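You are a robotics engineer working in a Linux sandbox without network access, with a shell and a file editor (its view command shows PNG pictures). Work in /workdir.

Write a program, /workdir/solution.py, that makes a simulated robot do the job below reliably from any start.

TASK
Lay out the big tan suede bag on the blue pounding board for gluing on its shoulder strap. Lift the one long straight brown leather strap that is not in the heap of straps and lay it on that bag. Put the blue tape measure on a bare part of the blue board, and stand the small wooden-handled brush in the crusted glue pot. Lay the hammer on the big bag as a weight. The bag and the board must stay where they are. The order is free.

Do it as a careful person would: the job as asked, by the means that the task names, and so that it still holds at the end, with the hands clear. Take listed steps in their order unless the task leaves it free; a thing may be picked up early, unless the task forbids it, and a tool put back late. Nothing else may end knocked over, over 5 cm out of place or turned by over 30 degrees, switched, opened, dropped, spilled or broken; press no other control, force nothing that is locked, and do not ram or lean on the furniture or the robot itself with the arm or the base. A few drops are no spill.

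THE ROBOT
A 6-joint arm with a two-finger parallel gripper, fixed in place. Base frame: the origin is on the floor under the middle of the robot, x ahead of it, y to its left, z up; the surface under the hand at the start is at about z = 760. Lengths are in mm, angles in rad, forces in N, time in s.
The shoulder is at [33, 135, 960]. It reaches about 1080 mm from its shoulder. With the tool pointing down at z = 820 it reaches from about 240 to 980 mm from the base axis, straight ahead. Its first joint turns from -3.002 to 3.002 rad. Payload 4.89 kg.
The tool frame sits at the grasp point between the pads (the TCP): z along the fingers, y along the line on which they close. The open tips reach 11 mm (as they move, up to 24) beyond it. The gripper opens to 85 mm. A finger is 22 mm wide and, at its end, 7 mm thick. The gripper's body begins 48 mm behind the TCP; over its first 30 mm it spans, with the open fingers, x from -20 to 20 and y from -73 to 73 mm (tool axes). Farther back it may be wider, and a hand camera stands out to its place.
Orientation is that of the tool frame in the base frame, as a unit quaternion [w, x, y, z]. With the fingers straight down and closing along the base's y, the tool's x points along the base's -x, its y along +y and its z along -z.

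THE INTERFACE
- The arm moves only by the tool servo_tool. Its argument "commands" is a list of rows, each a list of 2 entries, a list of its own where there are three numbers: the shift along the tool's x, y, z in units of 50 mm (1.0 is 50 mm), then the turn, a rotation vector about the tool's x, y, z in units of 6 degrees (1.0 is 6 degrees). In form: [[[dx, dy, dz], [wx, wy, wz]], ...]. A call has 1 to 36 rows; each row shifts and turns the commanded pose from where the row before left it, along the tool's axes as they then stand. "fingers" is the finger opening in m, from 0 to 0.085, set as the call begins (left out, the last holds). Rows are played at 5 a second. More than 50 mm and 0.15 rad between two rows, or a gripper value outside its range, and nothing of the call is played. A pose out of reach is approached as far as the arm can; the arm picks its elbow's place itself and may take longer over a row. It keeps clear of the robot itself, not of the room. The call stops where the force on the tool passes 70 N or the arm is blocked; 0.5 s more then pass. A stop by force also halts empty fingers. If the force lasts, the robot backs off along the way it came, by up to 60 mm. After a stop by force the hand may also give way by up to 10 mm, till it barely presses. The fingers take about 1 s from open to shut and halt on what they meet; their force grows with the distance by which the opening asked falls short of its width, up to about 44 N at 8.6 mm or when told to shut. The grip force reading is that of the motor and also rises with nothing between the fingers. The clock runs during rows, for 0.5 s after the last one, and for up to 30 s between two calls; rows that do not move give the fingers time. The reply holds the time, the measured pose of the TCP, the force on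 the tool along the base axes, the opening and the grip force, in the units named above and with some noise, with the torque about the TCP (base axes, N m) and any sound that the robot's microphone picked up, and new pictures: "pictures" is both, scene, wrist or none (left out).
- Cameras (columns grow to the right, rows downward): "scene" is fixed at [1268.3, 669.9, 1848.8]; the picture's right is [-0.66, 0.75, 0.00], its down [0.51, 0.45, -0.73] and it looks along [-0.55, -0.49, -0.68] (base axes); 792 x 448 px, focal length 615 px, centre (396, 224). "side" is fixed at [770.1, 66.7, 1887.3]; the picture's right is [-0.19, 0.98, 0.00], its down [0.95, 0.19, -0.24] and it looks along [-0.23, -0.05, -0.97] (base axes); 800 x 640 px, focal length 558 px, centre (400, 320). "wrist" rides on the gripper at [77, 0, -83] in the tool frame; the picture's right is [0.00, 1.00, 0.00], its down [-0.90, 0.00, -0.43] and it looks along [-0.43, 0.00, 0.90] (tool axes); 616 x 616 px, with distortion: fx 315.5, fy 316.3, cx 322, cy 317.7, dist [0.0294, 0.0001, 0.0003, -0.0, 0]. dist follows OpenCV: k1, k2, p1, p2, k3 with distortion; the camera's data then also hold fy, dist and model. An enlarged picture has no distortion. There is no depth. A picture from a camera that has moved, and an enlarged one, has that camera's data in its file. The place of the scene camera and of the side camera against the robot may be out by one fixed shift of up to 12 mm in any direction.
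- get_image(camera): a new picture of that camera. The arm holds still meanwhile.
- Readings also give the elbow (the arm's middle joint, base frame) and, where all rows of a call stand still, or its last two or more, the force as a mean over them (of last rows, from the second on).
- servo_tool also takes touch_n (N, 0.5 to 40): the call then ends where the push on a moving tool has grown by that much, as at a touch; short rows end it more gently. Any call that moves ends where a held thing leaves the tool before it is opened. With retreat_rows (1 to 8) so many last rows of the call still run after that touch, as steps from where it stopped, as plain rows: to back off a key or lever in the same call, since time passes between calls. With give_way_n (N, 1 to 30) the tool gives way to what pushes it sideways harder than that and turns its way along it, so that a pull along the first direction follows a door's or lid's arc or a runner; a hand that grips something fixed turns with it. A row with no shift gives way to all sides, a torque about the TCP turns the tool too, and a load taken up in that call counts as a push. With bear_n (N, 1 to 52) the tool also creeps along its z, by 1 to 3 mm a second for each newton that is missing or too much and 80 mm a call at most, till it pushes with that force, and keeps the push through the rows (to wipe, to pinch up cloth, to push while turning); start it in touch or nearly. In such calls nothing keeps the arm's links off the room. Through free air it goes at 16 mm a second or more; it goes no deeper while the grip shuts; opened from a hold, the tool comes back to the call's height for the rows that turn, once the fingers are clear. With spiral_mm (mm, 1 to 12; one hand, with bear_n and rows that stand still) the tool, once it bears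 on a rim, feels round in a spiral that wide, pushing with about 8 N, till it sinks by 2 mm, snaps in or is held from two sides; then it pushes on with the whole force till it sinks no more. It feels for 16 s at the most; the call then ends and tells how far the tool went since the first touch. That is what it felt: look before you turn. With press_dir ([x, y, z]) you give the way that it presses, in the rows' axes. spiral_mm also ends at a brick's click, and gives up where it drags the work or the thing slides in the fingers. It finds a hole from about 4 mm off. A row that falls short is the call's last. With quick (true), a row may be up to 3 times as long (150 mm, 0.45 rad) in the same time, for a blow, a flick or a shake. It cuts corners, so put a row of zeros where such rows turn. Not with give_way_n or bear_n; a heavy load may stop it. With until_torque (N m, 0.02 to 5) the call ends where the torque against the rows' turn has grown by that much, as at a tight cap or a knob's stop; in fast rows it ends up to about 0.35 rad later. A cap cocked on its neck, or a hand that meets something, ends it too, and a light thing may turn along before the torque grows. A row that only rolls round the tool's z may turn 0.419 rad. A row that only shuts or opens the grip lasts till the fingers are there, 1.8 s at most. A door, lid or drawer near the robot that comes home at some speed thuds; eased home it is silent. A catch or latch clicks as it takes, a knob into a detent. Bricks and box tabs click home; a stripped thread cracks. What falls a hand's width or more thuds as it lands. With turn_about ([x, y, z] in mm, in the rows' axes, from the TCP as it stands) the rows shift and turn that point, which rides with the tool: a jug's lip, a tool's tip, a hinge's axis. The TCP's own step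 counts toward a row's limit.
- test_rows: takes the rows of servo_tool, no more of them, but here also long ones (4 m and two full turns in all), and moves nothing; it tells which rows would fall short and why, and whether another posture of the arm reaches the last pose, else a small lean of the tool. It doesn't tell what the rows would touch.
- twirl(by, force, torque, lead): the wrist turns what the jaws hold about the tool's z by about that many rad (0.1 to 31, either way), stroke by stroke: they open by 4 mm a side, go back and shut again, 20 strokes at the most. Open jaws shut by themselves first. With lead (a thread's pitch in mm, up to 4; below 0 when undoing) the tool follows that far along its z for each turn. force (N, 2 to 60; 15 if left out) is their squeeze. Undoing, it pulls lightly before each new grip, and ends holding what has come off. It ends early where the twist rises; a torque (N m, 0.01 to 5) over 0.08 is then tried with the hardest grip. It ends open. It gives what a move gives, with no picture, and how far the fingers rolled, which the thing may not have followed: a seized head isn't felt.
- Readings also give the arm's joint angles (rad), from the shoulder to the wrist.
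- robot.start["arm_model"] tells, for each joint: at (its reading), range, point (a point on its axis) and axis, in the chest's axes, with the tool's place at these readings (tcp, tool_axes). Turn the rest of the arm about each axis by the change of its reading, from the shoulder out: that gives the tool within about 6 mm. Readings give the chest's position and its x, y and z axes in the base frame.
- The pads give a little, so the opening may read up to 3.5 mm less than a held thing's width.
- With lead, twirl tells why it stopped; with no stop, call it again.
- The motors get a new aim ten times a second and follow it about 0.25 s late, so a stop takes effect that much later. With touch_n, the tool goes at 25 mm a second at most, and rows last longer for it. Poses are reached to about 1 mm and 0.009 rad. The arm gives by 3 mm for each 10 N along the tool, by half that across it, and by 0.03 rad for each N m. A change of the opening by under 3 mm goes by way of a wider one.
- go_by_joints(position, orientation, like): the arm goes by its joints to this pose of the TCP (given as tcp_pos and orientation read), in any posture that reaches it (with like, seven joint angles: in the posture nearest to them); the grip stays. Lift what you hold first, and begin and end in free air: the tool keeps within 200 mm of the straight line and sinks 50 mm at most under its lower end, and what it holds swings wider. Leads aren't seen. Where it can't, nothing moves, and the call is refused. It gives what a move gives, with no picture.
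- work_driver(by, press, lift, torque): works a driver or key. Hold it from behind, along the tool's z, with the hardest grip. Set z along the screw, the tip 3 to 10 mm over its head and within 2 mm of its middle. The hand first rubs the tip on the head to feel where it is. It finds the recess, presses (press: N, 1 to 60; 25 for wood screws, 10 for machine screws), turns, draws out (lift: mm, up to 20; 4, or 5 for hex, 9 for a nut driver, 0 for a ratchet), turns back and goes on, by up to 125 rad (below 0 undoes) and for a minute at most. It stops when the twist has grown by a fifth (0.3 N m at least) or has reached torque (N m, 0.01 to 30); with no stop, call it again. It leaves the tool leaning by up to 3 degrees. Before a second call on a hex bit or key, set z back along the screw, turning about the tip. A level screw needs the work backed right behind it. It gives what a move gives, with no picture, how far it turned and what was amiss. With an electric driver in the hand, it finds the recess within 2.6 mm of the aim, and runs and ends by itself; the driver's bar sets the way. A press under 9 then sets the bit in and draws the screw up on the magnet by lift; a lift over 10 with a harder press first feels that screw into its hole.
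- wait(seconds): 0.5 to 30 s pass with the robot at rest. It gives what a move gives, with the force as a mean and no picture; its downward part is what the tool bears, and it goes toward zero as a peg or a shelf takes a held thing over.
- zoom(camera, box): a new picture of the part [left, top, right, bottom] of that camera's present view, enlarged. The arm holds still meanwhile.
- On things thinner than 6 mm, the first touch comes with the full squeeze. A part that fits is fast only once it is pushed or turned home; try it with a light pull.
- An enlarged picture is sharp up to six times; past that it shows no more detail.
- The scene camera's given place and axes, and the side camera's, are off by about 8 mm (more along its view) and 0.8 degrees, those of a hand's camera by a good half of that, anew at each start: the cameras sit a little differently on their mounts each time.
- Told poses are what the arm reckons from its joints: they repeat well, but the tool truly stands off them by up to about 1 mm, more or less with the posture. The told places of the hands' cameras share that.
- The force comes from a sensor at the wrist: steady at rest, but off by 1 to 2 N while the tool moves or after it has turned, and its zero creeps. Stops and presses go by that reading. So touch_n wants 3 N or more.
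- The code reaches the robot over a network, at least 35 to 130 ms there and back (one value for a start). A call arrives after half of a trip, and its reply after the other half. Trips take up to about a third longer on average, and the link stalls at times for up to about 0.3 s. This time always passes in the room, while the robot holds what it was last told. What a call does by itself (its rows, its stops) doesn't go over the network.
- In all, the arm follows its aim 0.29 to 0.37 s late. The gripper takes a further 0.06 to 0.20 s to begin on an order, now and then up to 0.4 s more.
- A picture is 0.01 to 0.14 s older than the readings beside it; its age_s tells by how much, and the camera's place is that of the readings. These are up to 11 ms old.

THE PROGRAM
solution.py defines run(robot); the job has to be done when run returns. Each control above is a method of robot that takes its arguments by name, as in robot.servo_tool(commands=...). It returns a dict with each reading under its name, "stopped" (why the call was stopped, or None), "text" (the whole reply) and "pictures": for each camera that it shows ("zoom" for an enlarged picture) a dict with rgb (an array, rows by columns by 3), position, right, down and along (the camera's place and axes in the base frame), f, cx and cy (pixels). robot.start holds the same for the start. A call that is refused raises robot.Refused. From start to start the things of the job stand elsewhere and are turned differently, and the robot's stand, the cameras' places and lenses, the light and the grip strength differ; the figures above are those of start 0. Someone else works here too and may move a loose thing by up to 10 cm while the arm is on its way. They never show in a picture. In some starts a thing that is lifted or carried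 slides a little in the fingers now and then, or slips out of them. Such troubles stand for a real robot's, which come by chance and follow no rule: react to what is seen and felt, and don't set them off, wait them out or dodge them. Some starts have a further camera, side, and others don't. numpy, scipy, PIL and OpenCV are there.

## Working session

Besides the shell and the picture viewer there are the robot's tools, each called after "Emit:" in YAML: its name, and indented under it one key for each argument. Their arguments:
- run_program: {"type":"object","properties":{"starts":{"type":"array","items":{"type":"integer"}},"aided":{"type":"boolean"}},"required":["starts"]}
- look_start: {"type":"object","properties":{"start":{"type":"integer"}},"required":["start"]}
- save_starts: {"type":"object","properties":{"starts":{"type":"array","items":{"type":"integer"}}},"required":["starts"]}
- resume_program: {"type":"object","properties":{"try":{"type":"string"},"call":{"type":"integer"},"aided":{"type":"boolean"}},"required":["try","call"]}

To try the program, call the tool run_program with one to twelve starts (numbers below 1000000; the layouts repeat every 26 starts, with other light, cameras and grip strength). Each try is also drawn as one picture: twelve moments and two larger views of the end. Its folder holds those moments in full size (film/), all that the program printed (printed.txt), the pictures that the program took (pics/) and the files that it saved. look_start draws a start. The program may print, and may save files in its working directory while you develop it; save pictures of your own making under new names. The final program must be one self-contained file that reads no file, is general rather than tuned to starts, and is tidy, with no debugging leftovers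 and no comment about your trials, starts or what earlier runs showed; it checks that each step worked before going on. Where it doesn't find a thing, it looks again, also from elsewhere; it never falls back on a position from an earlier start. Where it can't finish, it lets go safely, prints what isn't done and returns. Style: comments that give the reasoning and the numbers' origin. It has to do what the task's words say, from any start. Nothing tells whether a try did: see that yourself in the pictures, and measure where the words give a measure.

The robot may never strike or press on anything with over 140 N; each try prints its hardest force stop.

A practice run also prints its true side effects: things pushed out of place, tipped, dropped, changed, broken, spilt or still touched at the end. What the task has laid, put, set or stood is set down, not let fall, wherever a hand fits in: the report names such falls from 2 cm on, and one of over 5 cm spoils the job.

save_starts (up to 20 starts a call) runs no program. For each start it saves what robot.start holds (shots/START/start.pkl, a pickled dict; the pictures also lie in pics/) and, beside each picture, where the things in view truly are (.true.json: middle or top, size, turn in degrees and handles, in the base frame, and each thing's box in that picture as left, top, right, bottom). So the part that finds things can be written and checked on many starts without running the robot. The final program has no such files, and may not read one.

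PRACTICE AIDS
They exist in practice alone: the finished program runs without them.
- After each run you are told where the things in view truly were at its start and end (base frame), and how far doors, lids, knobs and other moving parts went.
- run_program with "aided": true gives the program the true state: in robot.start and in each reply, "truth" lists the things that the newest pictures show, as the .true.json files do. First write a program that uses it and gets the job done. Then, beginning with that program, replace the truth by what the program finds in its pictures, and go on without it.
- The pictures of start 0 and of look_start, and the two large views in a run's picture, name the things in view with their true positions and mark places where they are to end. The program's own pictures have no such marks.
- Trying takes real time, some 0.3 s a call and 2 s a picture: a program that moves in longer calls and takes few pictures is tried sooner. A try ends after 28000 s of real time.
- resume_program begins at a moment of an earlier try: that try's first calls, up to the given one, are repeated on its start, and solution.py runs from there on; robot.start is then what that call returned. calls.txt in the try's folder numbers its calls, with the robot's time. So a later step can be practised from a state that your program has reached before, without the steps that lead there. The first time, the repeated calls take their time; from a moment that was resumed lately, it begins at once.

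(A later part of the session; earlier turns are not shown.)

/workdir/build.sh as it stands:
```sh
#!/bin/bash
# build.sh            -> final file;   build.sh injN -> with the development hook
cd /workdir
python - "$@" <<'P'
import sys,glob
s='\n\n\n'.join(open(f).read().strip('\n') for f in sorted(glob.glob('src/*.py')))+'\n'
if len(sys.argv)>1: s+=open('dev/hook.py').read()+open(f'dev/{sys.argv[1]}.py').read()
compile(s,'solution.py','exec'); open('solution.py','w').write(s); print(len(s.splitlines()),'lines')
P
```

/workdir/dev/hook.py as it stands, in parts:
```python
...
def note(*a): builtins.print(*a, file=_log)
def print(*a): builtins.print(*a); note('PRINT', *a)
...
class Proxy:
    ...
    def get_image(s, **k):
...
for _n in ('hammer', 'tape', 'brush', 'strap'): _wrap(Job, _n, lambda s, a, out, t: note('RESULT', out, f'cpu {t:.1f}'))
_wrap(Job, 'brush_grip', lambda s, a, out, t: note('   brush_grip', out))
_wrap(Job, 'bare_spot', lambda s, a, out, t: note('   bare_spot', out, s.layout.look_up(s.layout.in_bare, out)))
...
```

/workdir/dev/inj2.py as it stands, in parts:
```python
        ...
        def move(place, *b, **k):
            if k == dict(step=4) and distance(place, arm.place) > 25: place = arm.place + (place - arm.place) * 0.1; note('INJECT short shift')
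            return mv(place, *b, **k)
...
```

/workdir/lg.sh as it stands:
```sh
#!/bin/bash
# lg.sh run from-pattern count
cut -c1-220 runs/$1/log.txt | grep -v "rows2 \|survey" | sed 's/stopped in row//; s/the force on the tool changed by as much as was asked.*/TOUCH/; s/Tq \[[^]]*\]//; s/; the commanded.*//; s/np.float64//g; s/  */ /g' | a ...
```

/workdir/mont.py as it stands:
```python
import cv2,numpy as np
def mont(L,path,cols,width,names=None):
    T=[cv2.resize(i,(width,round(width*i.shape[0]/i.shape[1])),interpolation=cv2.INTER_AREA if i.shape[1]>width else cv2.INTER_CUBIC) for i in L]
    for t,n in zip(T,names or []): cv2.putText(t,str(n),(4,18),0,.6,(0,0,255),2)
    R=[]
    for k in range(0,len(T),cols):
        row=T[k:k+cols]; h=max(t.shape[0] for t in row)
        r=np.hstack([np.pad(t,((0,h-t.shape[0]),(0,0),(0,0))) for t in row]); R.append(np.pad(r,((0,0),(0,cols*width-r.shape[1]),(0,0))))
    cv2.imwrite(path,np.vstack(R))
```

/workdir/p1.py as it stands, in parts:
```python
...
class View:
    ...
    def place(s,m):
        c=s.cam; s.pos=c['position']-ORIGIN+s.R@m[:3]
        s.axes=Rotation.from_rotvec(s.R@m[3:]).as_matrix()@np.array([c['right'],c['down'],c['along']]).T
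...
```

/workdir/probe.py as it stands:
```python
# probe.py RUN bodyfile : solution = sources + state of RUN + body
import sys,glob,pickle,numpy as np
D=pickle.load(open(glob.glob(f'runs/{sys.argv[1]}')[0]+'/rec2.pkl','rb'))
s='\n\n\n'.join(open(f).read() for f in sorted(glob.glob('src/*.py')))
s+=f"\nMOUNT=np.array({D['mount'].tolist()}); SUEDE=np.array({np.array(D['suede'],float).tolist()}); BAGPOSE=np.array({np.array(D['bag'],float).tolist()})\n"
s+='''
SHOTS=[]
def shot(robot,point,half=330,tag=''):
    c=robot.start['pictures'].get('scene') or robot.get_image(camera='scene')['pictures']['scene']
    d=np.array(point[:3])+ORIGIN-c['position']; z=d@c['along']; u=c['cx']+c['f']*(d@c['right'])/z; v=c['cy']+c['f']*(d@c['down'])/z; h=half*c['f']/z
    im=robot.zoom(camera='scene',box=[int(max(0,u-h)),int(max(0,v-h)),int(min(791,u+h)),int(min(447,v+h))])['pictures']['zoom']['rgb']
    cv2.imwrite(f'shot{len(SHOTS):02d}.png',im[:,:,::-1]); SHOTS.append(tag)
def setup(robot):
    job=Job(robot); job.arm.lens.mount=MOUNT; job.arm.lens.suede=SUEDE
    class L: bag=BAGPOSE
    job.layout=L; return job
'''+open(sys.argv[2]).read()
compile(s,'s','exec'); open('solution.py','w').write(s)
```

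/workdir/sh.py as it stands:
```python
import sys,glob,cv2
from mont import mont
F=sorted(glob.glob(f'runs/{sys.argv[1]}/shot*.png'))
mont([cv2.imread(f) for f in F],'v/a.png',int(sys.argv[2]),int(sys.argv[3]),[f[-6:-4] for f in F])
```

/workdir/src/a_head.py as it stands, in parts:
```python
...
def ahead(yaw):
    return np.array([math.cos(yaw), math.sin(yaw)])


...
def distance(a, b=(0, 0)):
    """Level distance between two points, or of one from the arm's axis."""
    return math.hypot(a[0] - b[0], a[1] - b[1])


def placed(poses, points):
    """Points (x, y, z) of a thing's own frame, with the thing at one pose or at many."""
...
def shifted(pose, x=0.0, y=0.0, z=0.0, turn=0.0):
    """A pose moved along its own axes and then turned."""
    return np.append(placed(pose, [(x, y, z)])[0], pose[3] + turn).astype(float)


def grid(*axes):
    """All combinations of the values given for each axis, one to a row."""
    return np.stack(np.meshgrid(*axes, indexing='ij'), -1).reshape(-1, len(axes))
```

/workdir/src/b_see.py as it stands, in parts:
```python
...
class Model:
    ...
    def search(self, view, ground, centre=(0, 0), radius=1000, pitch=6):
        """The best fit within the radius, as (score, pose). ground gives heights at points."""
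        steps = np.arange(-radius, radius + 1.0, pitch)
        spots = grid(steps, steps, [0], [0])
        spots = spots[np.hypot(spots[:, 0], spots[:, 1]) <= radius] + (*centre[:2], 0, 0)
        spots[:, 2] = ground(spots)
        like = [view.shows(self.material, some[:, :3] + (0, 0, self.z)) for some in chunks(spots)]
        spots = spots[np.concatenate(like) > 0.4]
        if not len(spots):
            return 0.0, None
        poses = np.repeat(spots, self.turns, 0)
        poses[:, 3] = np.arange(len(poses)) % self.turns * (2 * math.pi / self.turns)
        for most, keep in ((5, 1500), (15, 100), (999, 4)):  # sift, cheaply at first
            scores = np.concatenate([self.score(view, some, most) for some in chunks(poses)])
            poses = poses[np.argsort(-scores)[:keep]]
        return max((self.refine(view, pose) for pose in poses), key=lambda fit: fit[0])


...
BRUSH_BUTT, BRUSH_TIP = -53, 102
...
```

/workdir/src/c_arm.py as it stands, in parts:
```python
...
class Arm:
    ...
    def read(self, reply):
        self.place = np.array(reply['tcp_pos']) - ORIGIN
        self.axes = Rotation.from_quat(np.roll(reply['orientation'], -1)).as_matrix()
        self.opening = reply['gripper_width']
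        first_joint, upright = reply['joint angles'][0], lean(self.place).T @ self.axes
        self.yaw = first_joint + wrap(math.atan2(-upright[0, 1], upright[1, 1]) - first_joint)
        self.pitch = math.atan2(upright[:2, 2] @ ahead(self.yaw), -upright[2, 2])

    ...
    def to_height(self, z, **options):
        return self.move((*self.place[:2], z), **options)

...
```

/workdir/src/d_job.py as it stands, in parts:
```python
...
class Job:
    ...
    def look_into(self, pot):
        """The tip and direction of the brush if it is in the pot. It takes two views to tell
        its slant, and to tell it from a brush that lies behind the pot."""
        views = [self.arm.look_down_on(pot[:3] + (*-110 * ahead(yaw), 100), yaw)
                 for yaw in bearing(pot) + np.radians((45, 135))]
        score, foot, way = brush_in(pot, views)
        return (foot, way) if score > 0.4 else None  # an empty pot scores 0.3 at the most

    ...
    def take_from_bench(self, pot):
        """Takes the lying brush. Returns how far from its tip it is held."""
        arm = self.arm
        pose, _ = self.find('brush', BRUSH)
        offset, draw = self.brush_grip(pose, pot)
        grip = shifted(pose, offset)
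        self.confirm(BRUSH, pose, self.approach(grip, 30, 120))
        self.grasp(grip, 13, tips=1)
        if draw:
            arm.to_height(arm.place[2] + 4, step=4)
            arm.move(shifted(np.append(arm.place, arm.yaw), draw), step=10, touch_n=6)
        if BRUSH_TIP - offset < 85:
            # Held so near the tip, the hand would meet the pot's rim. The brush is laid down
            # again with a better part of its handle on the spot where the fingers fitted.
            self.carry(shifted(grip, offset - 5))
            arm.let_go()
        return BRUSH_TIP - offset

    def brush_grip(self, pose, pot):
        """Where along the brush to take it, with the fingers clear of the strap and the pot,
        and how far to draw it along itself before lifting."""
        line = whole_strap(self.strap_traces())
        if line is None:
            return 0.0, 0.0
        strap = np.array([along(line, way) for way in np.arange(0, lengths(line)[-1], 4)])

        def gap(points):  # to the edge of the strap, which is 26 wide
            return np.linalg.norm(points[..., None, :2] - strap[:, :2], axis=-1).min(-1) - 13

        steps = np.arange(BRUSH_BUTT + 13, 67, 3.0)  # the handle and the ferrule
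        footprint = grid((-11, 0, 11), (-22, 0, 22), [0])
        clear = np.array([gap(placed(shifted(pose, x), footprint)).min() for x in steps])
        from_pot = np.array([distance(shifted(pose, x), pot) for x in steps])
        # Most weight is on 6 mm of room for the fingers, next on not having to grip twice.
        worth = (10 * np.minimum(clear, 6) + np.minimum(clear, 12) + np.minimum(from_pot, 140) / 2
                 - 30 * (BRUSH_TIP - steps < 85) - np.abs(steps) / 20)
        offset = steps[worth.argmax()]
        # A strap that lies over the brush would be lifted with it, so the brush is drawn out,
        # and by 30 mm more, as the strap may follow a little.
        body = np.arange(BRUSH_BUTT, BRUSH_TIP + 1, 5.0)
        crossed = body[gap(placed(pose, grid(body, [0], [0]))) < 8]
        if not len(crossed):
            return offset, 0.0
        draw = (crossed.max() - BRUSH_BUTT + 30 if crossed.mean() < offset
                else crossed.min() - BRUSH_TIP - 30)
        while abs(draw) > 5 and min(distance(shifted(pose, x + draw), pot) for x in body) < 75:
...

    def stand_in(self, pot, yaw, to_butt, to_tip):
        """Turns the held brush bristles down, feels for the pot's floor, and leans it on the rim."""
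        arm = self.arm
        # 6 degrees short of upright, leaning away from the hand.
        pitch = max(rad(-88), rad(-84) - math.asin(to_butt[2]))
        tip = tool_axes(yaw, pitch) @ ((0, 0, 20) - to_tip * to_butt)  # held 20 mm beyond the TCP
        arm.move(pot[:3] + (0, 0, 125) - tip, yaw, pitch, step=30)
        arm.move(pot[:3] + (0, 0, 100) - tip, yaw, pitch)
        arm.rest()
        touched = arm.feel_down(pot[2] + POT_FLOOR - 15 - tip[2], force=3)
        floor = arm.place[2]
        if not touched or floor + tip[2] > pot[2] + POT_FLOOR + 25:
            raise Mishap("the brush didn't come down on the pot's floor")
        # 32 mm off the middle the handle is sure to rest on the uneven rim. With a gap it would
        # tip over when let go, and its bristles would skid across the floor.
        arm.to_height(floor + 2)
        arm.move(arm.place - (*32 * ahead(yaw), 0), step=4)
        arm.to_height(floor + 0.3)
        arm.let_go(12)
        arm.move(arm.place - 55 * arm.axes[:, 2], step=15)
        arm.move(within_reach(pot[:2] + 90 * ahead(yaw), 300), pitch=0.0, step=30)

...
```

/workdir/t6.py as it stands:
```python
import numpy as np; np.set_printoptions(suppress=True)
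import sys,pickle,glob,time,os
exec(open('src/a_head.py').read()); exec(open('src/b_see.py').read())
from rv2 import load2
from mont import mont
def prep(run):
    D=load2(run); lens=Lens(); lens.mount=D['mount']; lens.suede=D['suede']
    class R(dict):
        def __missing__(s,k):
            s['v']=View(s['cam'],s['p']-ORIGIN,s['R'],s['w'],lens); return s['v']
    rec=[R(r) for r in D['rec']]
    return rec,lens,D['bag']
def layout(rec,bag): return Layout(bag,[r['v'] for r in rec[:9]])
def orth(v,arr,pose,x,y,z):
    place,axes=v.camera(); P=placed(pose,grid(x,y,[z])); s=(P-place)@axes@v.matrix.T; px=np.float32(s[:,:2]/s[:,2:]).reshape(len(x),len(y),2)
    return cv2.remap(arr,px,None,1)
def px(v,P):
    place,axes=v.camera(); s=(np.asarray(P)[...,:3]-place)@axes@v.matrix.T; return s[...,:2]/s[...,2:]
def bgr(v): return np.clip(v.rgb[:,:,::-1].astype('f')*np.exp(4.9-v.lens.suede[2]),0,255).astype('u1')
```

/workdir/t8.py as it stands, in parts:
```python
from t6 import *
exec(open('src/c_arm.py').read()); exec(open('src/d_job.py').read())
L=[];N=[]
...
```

View /workdir/v/a.png

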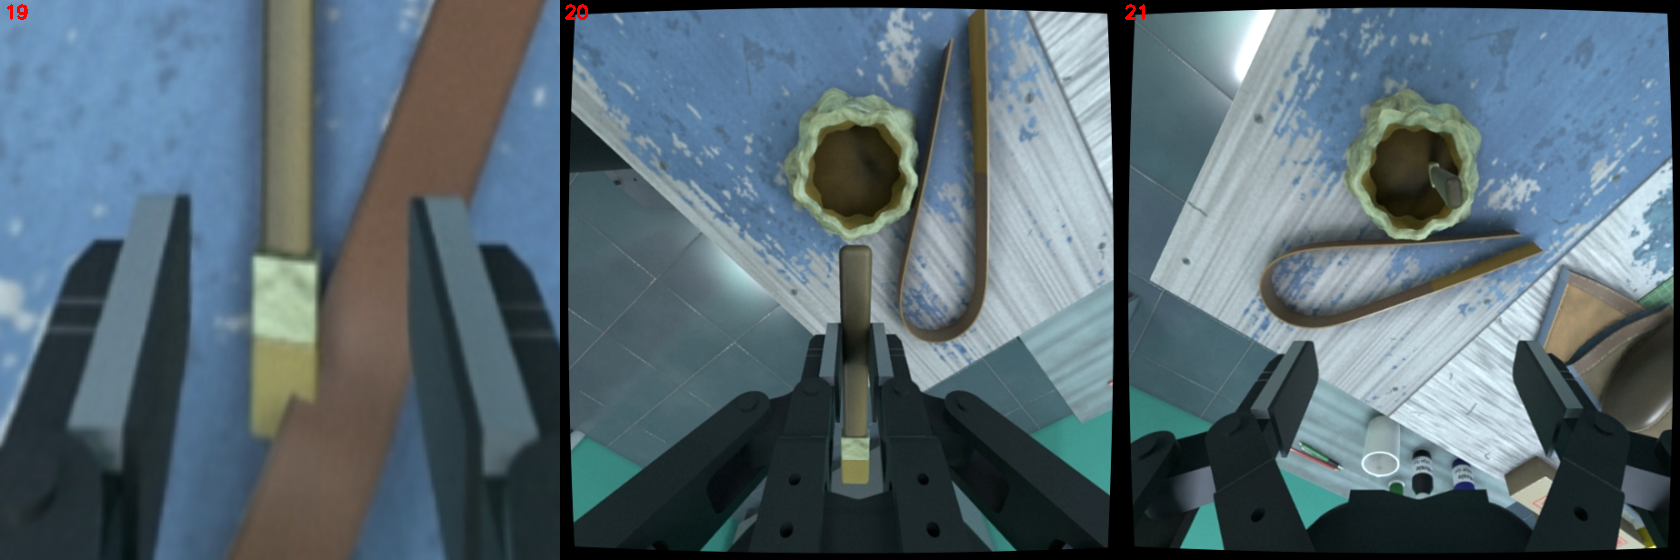

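```bash
cd /workdir && cat > dev/p_free.py <<'P'
def run(robot):
    job=setup(robot); arm=job.arm; arm.taken_from=np.append(arm.place,arm.yaw); k=[0]
    def pic(tag):
        r=robot.get_image(camera='wrist'); T={t['name']:t for t in r['truth']}; s=T.get('long shoulder strap',{})
        print(tag,arm.place.round(),s.get('centre'),s.get('top_z'),s.get('lies_open'))
        cv2.imwrite(f'shot{k[0]:02d}.png',r['pictures']['wrist']['rgb'][100:560,100:540,::-1]); k[0]+=1
    here=lambda:np.append(arm.place,arm.yaw)
    pic('start')
    arm.to_height(arm.place[2]+4,step=4); arm.move(shifted(here(),-60),step=10); pic('drawn')
    arm.move(shifted(here(),0,-40),step=10); pic('sideways')
    arm.to_height(70,step=20); pic('70')
    arm.to_height(120,step=20); pic('120')
P
python probe.py 023_start154 dev/p_free.py
```

```text
(no output)
```

Emit:
resume_program:
  try: "023_start154"
  call: 92
  aided: true

```text
start 154: the program ran to its end; ended at 168 s after 10 calls; force stops 0; side effects: glue brush is still touched; picture: runs/024_start154/film.png
truly, at the start (base frame, mm): long shoulder strap middle [401.0, -2.0, 763.0], its own corners [[380.0, 316.0, 761.0], [398.0, -321.0, 761.0], [424.0, -320.0, 761.0], [406.0, 317.0, 761.0]], 100% lying open; suede shoulder bag middle [754.0, 362.0, 788.0]; tape measure middle [349.0, 48.0, 793.0], turned 83.0 degrees; pounding board top [825.0, 285.0, 770.0], turned -87.0 degrees; glue brush middle [441.0, -107.0, 765.0], turned 113.0 degrees; crusted glue pot middle [430.0, -445.0, 801.0], turned 148.0 degrees; cobbler's hammer middle [685.0, -258.0, 774.0], turned -90.0 degrees
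truly, at the end (base frame, mm): long shoulder strap middle [432.0, -49.0, 761.0], its own corners [[404.0, 270.0, 761.0], [432.0, -369.0, 761.0], [458.0, -368.0, 761.0], [430.0, 271.0, 761.0]], 100% lying open; suede shoulder bag middle [754.0, 363.0, 786.0]; tape measure middle [658.0, 72.0, 803.0], turned 0.0 degrees; pounding board top [825.0, 285.0, 770.0], turned -87.0 degrees; glue brush middle [499.0, -148.0, 860.0], turned 112.0 degrees; crusted glue pot middle [430.0, -445.0, 801.0], turned 148.0 degrees; cobbler's hammer middle [842.0, 198.0, 793.0], turned -55.0 degrees; leather offcut middle [829.0, -231.0, 761.0], its own corners [[868.0, -195.0, 761.0], [779.0, -248.0, 761.0], [790.0, -267.0, 761.0], [879.0, -213.0, 761.0]], 100% lying open; green rubber mat middle [885.0, -350.0, 761.0], its own corners [[1043.0, -305.0, 761.0], [733.0, -291.0, 761.0], [728.0, -396.0, 761.0], [1038.0, -410.0, 761.0]], 100% lying open; leather offcut middle [921.0, -234.0, 762.0], its own corners [[942.0, -203.0, 761.0], [886.0, -248.0, 761.0], [900.0, -265.0, 763.0], [955.0, -220.0, 763.0]], 100% lying open; leather offcut middle [912.0, -295.0, 763.0], its own corners [[943.0, -272.0, 761.0], [873.0, -297.0, 763.0], [881.0, -318.0, 764.0], [950.0, -293.0, 761.0]], 100% lying open
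start [ 391. -137.   25.] [401.0, -2.0, 762.0] 774.0 1.0
drawn [ 414. -192.   29.] [420.0, -57.0, 763.0] 778.0 1.0
sideways [ 451. -177.   29.] [432.0, -49.0, 761.0] 761.0 1.0
70 [ 450. -177.   70.] [432.0, -49.0, 761.0] 761.0 1.0
120 [ 451. -177.  120.] [432.0, -49.0, 761.0] 761.0 1.0
```

```bash
cd /workdir && python sh.py 024_start154 5 340
```

```text
(no output)
```

View /workdir/v/a.png

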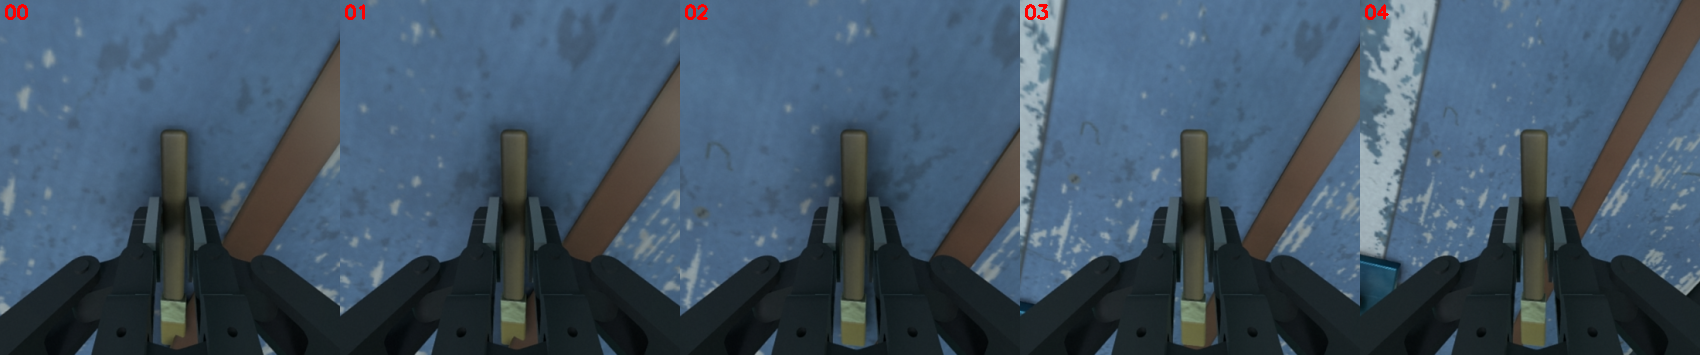

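```bash
cd /workdir && cat > ed.py <<'P'
def sub(f,a,b):
    s=open(f).read(); assert s.count(a)==1,(f,a,s.count(a)); open(f,'w').write(s.replace(a,b))
def between(f,a,b,new):
    s=open(f).read(); i=s.index(a); j=s.index(b,i); open(f,'w').write(s[:i]+new+s[j:])
A,B,C,D='src/a_head.py','src/b_see.py','src/c_arm.py','src/d_job.py'
P
python - <<'P'
from ed import *
between(D,"        # A strap that lies over the brush would be lifted with it","    def stand_in(",'''        # A strap that lies over the brush would be lifted with it, so the brush is drawn out:
        # square to the strap, which slides all too easily along itself, and by 35 mm more than
        # it takes, as the strap may follow a little.
        body = placed(pose, grid(np.arange(BRUSH_BUTT, BRUSH_TIP + 1, 5.0), [0], [0]))[:, :2]
        if gap(body).min() > 8:
            return offset, None
        crossing = min(strap, key=lambda point: distance(point, body[gap(body).argmin()]))
        away = ahead(crossing[3] + math.pi / 2)
        away *= np.sign((shifted(pose, offset) - crossing)[:2] @ away)
        length = 13 + 8 + 35 - ((body - crossing[:2]) @ away).min()
        while length > 10 and min(distance(point + length * away, pot) for point in body) < 75:
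            length -= 5  # stops short of the pot
        return offset, (*length * away, 0)

''')
sub(D,"            return 0.0, 0.0\n","            return 0.0, None\n")
sub(D,"and how far to draw it along itself before lifting.","and the shift that draws it clear of the strap, if they cross.")
sub(D,"arm.move(shifted(np.append(arm.place, arm.yaw), draw), step=10, touch_n=6)","arm.move(arm.place + draw, step=10, touch_n=6)")
sub(D,"if score > 0.4 else None  # an empty pot scores 0.3 at the most","if score > 0.26 else None  # an empty pot scores under 0.15")
sub('dev/hook.py',"note('   brush_grip', out)","note('   brush_grip', out[0], out[1] and np.round(out[1]))")
P
./build.sh inj0
```

```text
1058 lines
```

Emit:
run_program:
  starts: [156,163,168,174,178,180,187,188]
  aided: true

```text
start 156: the program ran to its end; ended at 368 s after 210 calls; force stops 0; side effects: none; picture: runs/025_start156/film.png
truly, at the start (base frame, mm): long shoulder strap middle [350.0, -51.0, 761.0], its own corners [[329.0, 269.0, 761.0], [345.0, -371.0, 761.0], [371.0, -371.0, 761.0], [355.0, 269.0, 761.0]], 100% lying open; suede shoulder bag middle [704.0, 312.0, 788.0]; tape measure middle [432.0, -27.0, 793.0], turned 73.0 degrees; pounding board top [775.0, 235.0, 770.0], turned -87.0 degrees; glue brush middle [331.0, -115.0, 766.0], turned -173.0 degrees; crusted glue pot middle [460.0, -289.0, 801.0], turned -104.0 degrees; cobbler's hammer middle [635.0, -308.0, 774.0], turned -90.0 degrees
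truly, at the end (base frame, mm): long shoulder strap middle [745.0, 320.0, 792.0], its own corners [[992.0, 521.0, 781.0], [490.0, 135.0, 836.0], [505.0, 115.0, 829.0], [1007.0, 501.0, 778.0]], 100% lying open; suede shoulder bag middle [698.0, 316.0, 786.0]; tape measure middle [607.0, 23.0, 803.0], turned 0.0 degrees; pounding board top [775.0, 235.0, 770.0], turned -87.0 degrees; glue brush middle [478.0, -247.0, 868.0], turned 64.0 degrees; crusted glue pot middle [466.0, -273.0, 801.0], turned -103.0 degrees; cobbler's hammer middle [793.0, 153.0, 793.0], turned -54.0 degrees; leather offcut middle [779.0, -281.0, 761.0], its own corners [[818.0, -245.0, 761.0], [729.0, -298.0, 761.0], [740.0, -317.0, 761.0], [829.0, -264.0, 761.0]], 100% lying open
All done.

start 163: the program ran to its end; ended at 400 s after 237 calls; force stops 0; side effects: none; picture: runs/025_start163/film.png
truly, at the start (base frame, mm): long shoulder strap middle [390.0, 176.0, 763.0], its own corners [[149.0, 386.0, 761.0], [611.0, -55.0, 761.0], [629.0, -36.0, 761.0], [167.0, 405.0, 761.0]], 100% lying open; suede shoulder bag middle [383.0, 683.0, 788.0]; tape measure middle [240.0, 206.0, 793.0], turned -178.0 degrees; pounding board top [487.0, 679.0, 770.0], turned -42.0 degrees; glue brush middle [492.0, 167.0, 767.0], turned -160.0 degrees; crusted glue pot middle [685.0, -122.0, 801.0], turned -24.0 degrees; cobbler's hammer middle [773.0, 197.0, 774.0], turned -45.0 degrees
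truly, at the end (base frame, mm): long shoulder strap middle [405.0, 716.0, 793.0], its own corners [[438.0, 1033.0, 782.0], [352.0, 406.0, 837.0], [377.0, 402.0, 830.0], [463.0, 1029.0, 779.0]], 100% lying open; suede shoulder bag middle [376.0, 683.0, 786.0]; tape measure middle [517.0, 411.0, 803.0], turned -135.0 degrees; pounding board top [487.0, 679.0, 770.0], turned -42.0 degrees; glue brush middle [687.0, -75.0, 868.0], turned -93.0 degrees; crusted glue pot middle [686.0, -109.0, 801.0], turned -27.0 degrees; cobbler's hammer middle [557.0, 633.0, 794.0], turned -9.0 degrees
All done.

start 168: the program ran to its end; ended at 348 s after 210 calls; force stops 0; side effects: none; picture: runs/025_start168/film.png
truly, at the start (base frame, mm): long shoulder strap middle [351.0, -101.0, 762.0], its own corners [[329.0, 218.0, 761.0], [348.0, -421.0, 761.0], [374.0, -420.0, 761.0], [355.0, 219.0, 761.0]], 100% lying open; suede shoulder bag middle [704.0, 262.0, 788.0]; tape measure middle [473.0, -32.0, 793.0], turned -59.0 degrees; pounding board top [775.0, 185.0, 770.0], turned -87.0 degrees; glue brush middle [416.0, -197.0, 763.0], turned -130.0 degrees; crusted glue pot middle [457.0, -379.0, 801.0], turned -80.0 degrees; cobbler's hammer middle [635.0, -358.0, 774.0], turned -90.0 degrees
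truly, at the end (base frame, mm): long shoulder strap middle [762.0, 278.0, 790.0], its own corners [[1010.0, 476.0, 773.0], [507.0, 95.0, 836.0], [522.0, 75.0, 830.0], [1024.0, 455.0, 767.0]], 100% lying open; suede shoulder bag middle [699.0, 266.0, 786.0]; tape measure middle [608.0, -26.0, 803.0], turned -1.0 degrees; pounding board top [775.0, 185.0, 770.0], turned -87.0 degrees; glue brush middle [481.0, -343.0, 868.0], turned -123.0 degrees; crusted glue pot middle [462.0, -371.0, 801.0], turned -81.0 degrees; cobbler's hammer middle [797.0, 102.0, 793.0], turned -55.0 degrees
All done.

start 174: the program ran to its end; ended at 402 s after 240 calls; force stops 0; side effects: none; picture: runs/025_start174/film.png
truly, at the start (base frame, mm): long shoulder strap middle [400.0, -151.0, 761.0], its own corners [[378.0, 169.0, 761.0], [398.0, -471.0, 761.0], [424.0, -470.0, 761.0], [404.0, 169.0, 761.0]], 100% lying open; suede shoulder bag middle [754.0, 212.0, 788.0]; tape measure middle [458.0, -43.0, 793.0], turned 91.0 degrees; pounding board top [825.0, 135.0, 770.0], turned -87.0 degrees; glue brush middle [432.0, -191.0, 765.0], turned 53.0 degrees; crusted glue pot middle [523.0, -464.0, 801.0], turned -102.0 degrees; cobbler's hammer middle [685.0, -408.0, 774.0], turned -90.0 degrees
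truly, at the end (base frame, mm): long shoulder strap middle [800.0, 217.0, 791.0], its own corners [[1047.0, 417.0, 780.0], [545.0, 33.0, 834.0], [560.0, 12.0, 828.0], [1062.0, 396.0, 776.0]], 100% lying open; suede shoulder bag middle [749.0, 215.0, 786.0]; tape measure middle [662.0, -77.0, 803.0], turned 179.0 degrees; pounding board top [825.0, 135.0, 770.0], turned -87.0 degrees; glue brush middle [551.0, -432.0, 868.0], turned -130.0 degrees; crusted glue pot middle [531.0, -455.0, 801.0], turned -101.0 degrees; cobbler's hammer middle [847.0, 54.0, 793.0], turned -55.0 degrees
All done.

start 178: the program ran to its end; ended at 888 s after 542 calls; force stops 0; side effects: none; picture: runs/025_start178/film.png
truly, at the start (base frame, mm): long shoulder strap middle [401.0, -251.0, 764.0], its own corners [[378.0, 68.0, 761.0], [401.0, -571.0, 761.0], [427.0, -570.0, 761.0], [404.0, 69.0, 761.0]], 100% lying open; suede shoulder bag middle [754.0, 112.0, 788.0]; tape measure middle [323.0, -32.0, 793.0], turned 49.0 degrees; pounding board top [825.0, 35.0, 770.0], turned -87.0 degrees; glue brush middle [361.0, -291.0, 764.0], turned 170.0 degrees; crusted glue pot middle [498.0, -485.0, 801.0], turned 95.0 degrees; cobbler's hammer middle [685.0, -508.0, 774.0], turned -90.0 degrees
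truly, at the end (base frame, mm): long shoulder strap middle [487.0, -320.0, 773.0], its own corners [[564.0, -360.0, 760.0], [610.0, -498.0, 760.0], [609.0, -500.0, 786.0], [565.0, -359.0, 786.0]], 35% lying open; suede shoulder bag middle [754.0, 112.0, 786.0]; tape measure middle [657.0, -177.0, 803.0], turned 1.0 degrees; pounding board top [825.0, 35.0, 770.0], turned -87.0 degrees; glue brush middle [361.0, -297.0, 764.0], turned 179.0 degrees; crusted glue pot middle [498.0, -485.0, 801.0], turned 95.0 degrees; cobbler's hammer middle [844.0, -48.0, 793.0], turned -55.0 degrees; blue pounding board middle [825.0, 35.0, 765.0], turned -87.0 degrees; leather offcut middle [829.0, -481.0, 761.0], its own corners [[868.0, -445.0, 761.0], [778.0, -498.0, 761.0], [790.0, -517.0, 761.0], [879.0, -464.0, 761.0]], 100% lying open; front D-ring middle [819.0, 154.0, 782.0], turned 74.0 degrees; leather offcut middle [921.0, -485.0, 762.0], its own corners [[942.0, -454.0, 761.0], [886.0, -498.0, 761.0], [899.0, -516.0, 763.0], [955.0, -471.0, 763.0]], 100% lying open; back D-ring middle [955.0, 114.0, 772.0], turned -106.0 degrees
brush: the pot is no longer where it was seen
brush: the pot is no longer where it was seen
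brush: the pot is no longer where it was seen
brush: the pot is no longer where it was seen
brush: the pot is no longer where it was seen
brush: the pot is no longer where it was seen
brush: the pot is no longer where it was seen
strap: the long strap is nowhere to be seen
strap: the long strap is nowhere to be seen
strap: the long strap is nowhere to be seen
strap: the long strap is nowhere to be seen
strap: the long strap is nowhere to be seen
strap: the long strap is nowhere to be seen
strap: the long strap is nowhere to be seen
Not done: the brush isn't standing in the pot; the strap isn't on the bag.

start 180: the program ran to its end; ended at 348 s after 210 calls; force stops 0; side effects: none; picture: runs/025_start180/film.png
truly, at the start (base frame, mm): long shoulder strap middle [401.0, -2.0, 763.0], its own corners [[380.0, 316.0, 761.0], [398.0, -321.0, 761.0], [424.0, -320.0, 761.0], [406.0, 317.0, 761.0]], 100% lying open; suede shoulder bag middle [754.0, 362.0, 788.0]; tape measure middle [349.0, 48.0, 793.0], turned 83.0 degrees; pounding board top [825.0, 285.0, 770.0], turned -87.0 degrees; glue brush middle [441.0, -107.0, 765.0], turned 113.0 degrees; crusted glue pot middle [430.0, -445.0, 801.0], turned 148.0 degrees; cobbler's hammer middle [685.0, -258.0, 774.0], turned -90.0 degrees
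truly, at the end (base frame, mm): long shoulder strap middle [805.0, 362.0, 792.0], its own corners [[1055.0, 559.0, 781.0], [546.0, 183.0, 834.0], [560.0, 163.0, 828.0], [1070.0, 538.0, 778.0]], 100% lying open; suede shoulder bag middle [754.0, 362.0, 786.0]; tape measure middle [660.0, 74.0, 803.0], turned -1.0 degrees; pounding board top [825.0, 285.0, 770.0], turned -87.0 degrees; glue brush middle [458.0, -415.0, 868.0], turned -133.0 degrees; crusted glue pot middle [435.0, -440.0, 801.0], turned 148.0 degrees; cobbler's hammer middle [847.0, 197.0, 793.0], turned -56.0 degrees
All done.

start 187: the program ran to its end; ended at 379 s after 212 calls; force stops 0; side effects: none; picture: runs/025_start187/film.png
truly, at the start (base frame, mm): long shoulder strap middle [400.0, 149.0, 762.0], its own corners [[379.0, 469.0, 761.0], [394.0, -170.0, 761.0], [420.0, -170.0, 761.0], [405.0, 469.0, 761.0]], 100% lying open; suede shoulder bag middle [754.0, 512.0, 788.0]; tape measure middle [285.0, 314.0, 793.0], turned -104.0 degrees; pounding board top [825.0, 435.0, 770.0], turned -87.0 degrees; glue brush middle [338.0, 10.0, 763.0], turned 143.0 degrees; crusted glue pot middle [510.0, -269.0, 801.0], turned -8.0 degrees; cobbler's hammer middle [685.0, -108.0, 774.0], turned -90.0 degrees
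truly, at the end (base frame, mm): long shoulder strap middle [775.0, 500.0, 795.0], its own corners [[1024.0, 698.0, 788.0], [512.0, 328.0, 827.0], [526.0, 307.0, 820.0], [1040.0, 677.0, 785.0]], 100% lying open; suede shoulder bag middle [754.0, 512.0, 786.0]; tape measure middle [657.0, 224.0, 803.0], turned 179.0 degrees; pounding board top [825.0, 435.0, 770.0], turned -87.0 degrees; glue brush middle [524.0, -231.0, 867.0], turned -110.0 degrees; crusted glue pot middle [512.0, -265.0, 801.0], turned -8.0 degrees; cobbler's hammer middle [846.0, 351.0, 793.0], turned -57.0 degrees
All done.

start 188: the program ran to its end; ended at 415 s after 241 calls; force stops 0; side effects: none; picture: runs/025_start188/film.png
truly, at the start (base frame, mm): long shoulder strap middle [400.0, -1.0, 762.0], its own corners [[379.0, 319.0, 761.0], [394.0, -320.0, 761.0], [420.0, -320.0, 761.0], [405.0, 319.0, 761.0]], 100% lying open; suede shoulder bag middle [754.0, 362.0, 788.0]; tape measure middle [310.0, 228.0, 793.0], turned -154.0 degrees; pounding board top [825.0, 285.0, 770.0], turned -87.0 degrees; glue brush middle [363.0, -133.0, 763.0], turned 138.0 degrees; crusted glue pot middle [460.0, -464.0, 801.0], turned -124.0 degrees; cobbler's hammer middle [685.0, -258.0, 774.0], turned -90.0 degrees
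truly, at the end (base frame, mm): long shoulder strap middle [800.0, 368.0, 794.0], its own corners [[1061.0, 549.0, 780.0], [531.0, 205.0, 842.0], [544.0, 183.0, 835.0], [1074.0, 527.0, 774.0]], 100% lying open; suede shoulder bag middle [754.0, 362.0, 786.0]; tape measure middle [659.0, 76.0, 803.0], turned 179.0 degrees; pounding board top [825.0, 285.0, 770.0], turned -87.0 degrees; glue brush middle [488.0, -430.0, 868.0], turned 50.0 degrees; crusted glue pot middle [469.0, -452.0, 801.0], turned -124.0 degrees; cobbler's hammer middle [870.0, 164.0, 793.0], turned -59.0 degrees
All done.
```

```bash
cd /workdir; ./lg.sh 025_start178 "brush_grip" 22 | cut -c1-120; echo; ./lg.sh 023_start152 "brush_grip" 16 | cut -c1-120; python - <<'P'
from t6 import *
rec,lens,bag=prep('025_start178')
I=[i for i,r in enumerate(rec) if r['tag']=='brush' or r['tag'].endswith('take_from_bench/approach')][:4]
for i in I: print(i,rec[i]['T']['long shoulder strap']['centre'],rec[i]['T']['long shoulder strap']['top_z'])
mont([bgr(rec[i]['v']) for i in I],'v/a.png',4,430,I)
P
```

```text
 brush_grip 17.0 [-89. -12. 0.]
 77 rows19 [ 305.9 -293.2 220.2] F [0.3, -0.9, 0.9] w 30.0 t 131.7 {'fingers': 0.03} 
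 78 rows3 [ 305.4 -292.9 119.5] F [0.3, -0.3, 0.5] w 30.0 t 132.9 
 pic 17 brush/take_from_bench/approach ([301.0, -291.0, 4.0], 170.0, 1, None)
 fit BRUSH r30 0.72 [ 323.5 -295.5 0. ] 170 err [-22.9 0.5 -0.4]
 81 rows1 [ 305.4 -292.9 119.8] F [0.6, -0.8, 0.6] w 30.0 t 135.1 
 82 rows23 [ 306. -292.6 32.5] F [0.3, -0.8, 0.1] w 30.0 t 140.3 {'touch_n': 4} 
 83 rows8 [ 306. -292.7 23.7] F [-0.9, 1.2, 0.6] w 30.0 t 142.3 {'touch_n': 4} 7: TOUCH
 84 rows1 [ 306.3 -292.7 28.2] F [0.1, 0.5, -0.4] w 30.0 t 143.2 
 85 rows1 [ 306.2 -293. 25.8] F [-0.4, 0.8, 0.1] w 30.0 t 144.0 
 86 rows3 [ 306.1 -293.1 25.8] F [0.0, 0.4, -0.2] w 12.9 t 145.7 {'fingers': 0.0} 
 87 rows1 [ 306.1 -293.3 29.1] F [-0.7, 0.4, -0.3] w 12.9 t 146.5 
 88 rows9 [ 216.9 -305.2 29. ] F [0.2, 0.3, -0.1] w 12.9 t 150.7 {'touch_n': 6} 
 89 rows8 [ 217.3 -304.6 219.9] F [0.3, -0.3, -1.0] w 12.9 t 153.0 
 90 rows9 [ 394.4 -531.3 220.8] F [0.1, 0.3, -0.2] w 12.9 t 155.5 
 pic 18 brush ([391.0, -535.0, 199.0], -132.0, 2, None)
 fit POT r160 0.27 [ 437. -484. 0.] 5 err [ 1.1 0.9 -89.6]
PRINT brush: the pot is no longer where it was seen
 93 rows5 [ 394.9 -531. 311. ] F [0.2, 0.6, -1.3] w 12.9 t 158.4 
 94 rows10 [ 306.1 -292.9 219.6] F [0.2, -0.6, -0.3] w 12.9 t 161.1 
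 95 rows36 [ 306.4 -293.6 75.7] F [0.0, 0.6, 0.3] w 12.9 t 168.9 {'touch_n': 4} 
 96 rows14 [ 306.1 -293.3 24.8] F [-0.3, -0.1, 0.1] w 12.9 t 172.5 {'touch_n': 4} 14: TOUCH

 brush_grip ((17.0), (85.0))
 83 rows19 [ 308.8 -289.8 219.7] F [2.9, 3.2, 0.9] w 30.4 t 150.2 {'fingers': 0.03} 
 84 rows3 [ 309.1 -290.8 120.4] F [2.7, 3.9, 1.2] w 30.4 t 151.5 
 pic 19 brush/_take/take_from_bench/approach ([301.0, -291.0, 4.0], 170.0, 1, None)
 fit BRUSH r30 0.59 [ 326. -294.5 0. ] 170 err [-25.2 -0.9 -0.4]
 87 rows1 [ 309.1 -290.8 120.5] F [2.2, 4.0, 0.8] w 30.4 t 153.8 
 88 rows23 [ 308.3 -291.1 30.2] F [-0.3, -0.2, 0.4] w 30.4 t 159.2 {'touch_n': 4} 
 89 rows6 [ 308.2 -290.1 22.9] F [0.3, -0.5, 0.8] w 30.4 t 161.0 {'touch_n': 4} 6: TOUCH
 90 rows1 [ 308.2 -290.1 28.4] F [0.1, 0.8, -0.9] w 30.4 t 161.9 
 91 rows1 [ 308.4 -290. 23.9] F [0.3, 0.1, -0.4] w 30.4 t 162.8 
 92 rows3 [ 308.4 -290. 24. ] F [0.5, 0.1, -0.8] w 12.9 t 164.7 {'fingers': 0.0} 
 93 rows1 [ 308.2 -290.2 28.1] F [0.9, 0.3, -0.6] w 12.9 t 165.7 
 94 rows9 [ 225.1 -275.6 28.1] F [0.6, -0.4, -0.3] w 12.9 t 169.8 {'touch_n': 6} 
 95 rows8 [ 224.7 -275.3 219.9] F [-0.3, 0.7, -0.6] w 12.9 t 172.1 
 96 rows9 [ 398.3 -529.2 220.2] F [-1.1, -0.9, -1.0] w 12.9 t 174.6 
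 pic 20 brush ([393.0, -535.0, 201.0], -132.0, 1, None)
17 [401.0, -251.0, 764.0] 777.0
18 [517.0, -416.0, 850.0] 969.0
23 [476.0, -366.0, 778.0] 820.0
24 [513.0, -417.0, 850.0] 970.0
```

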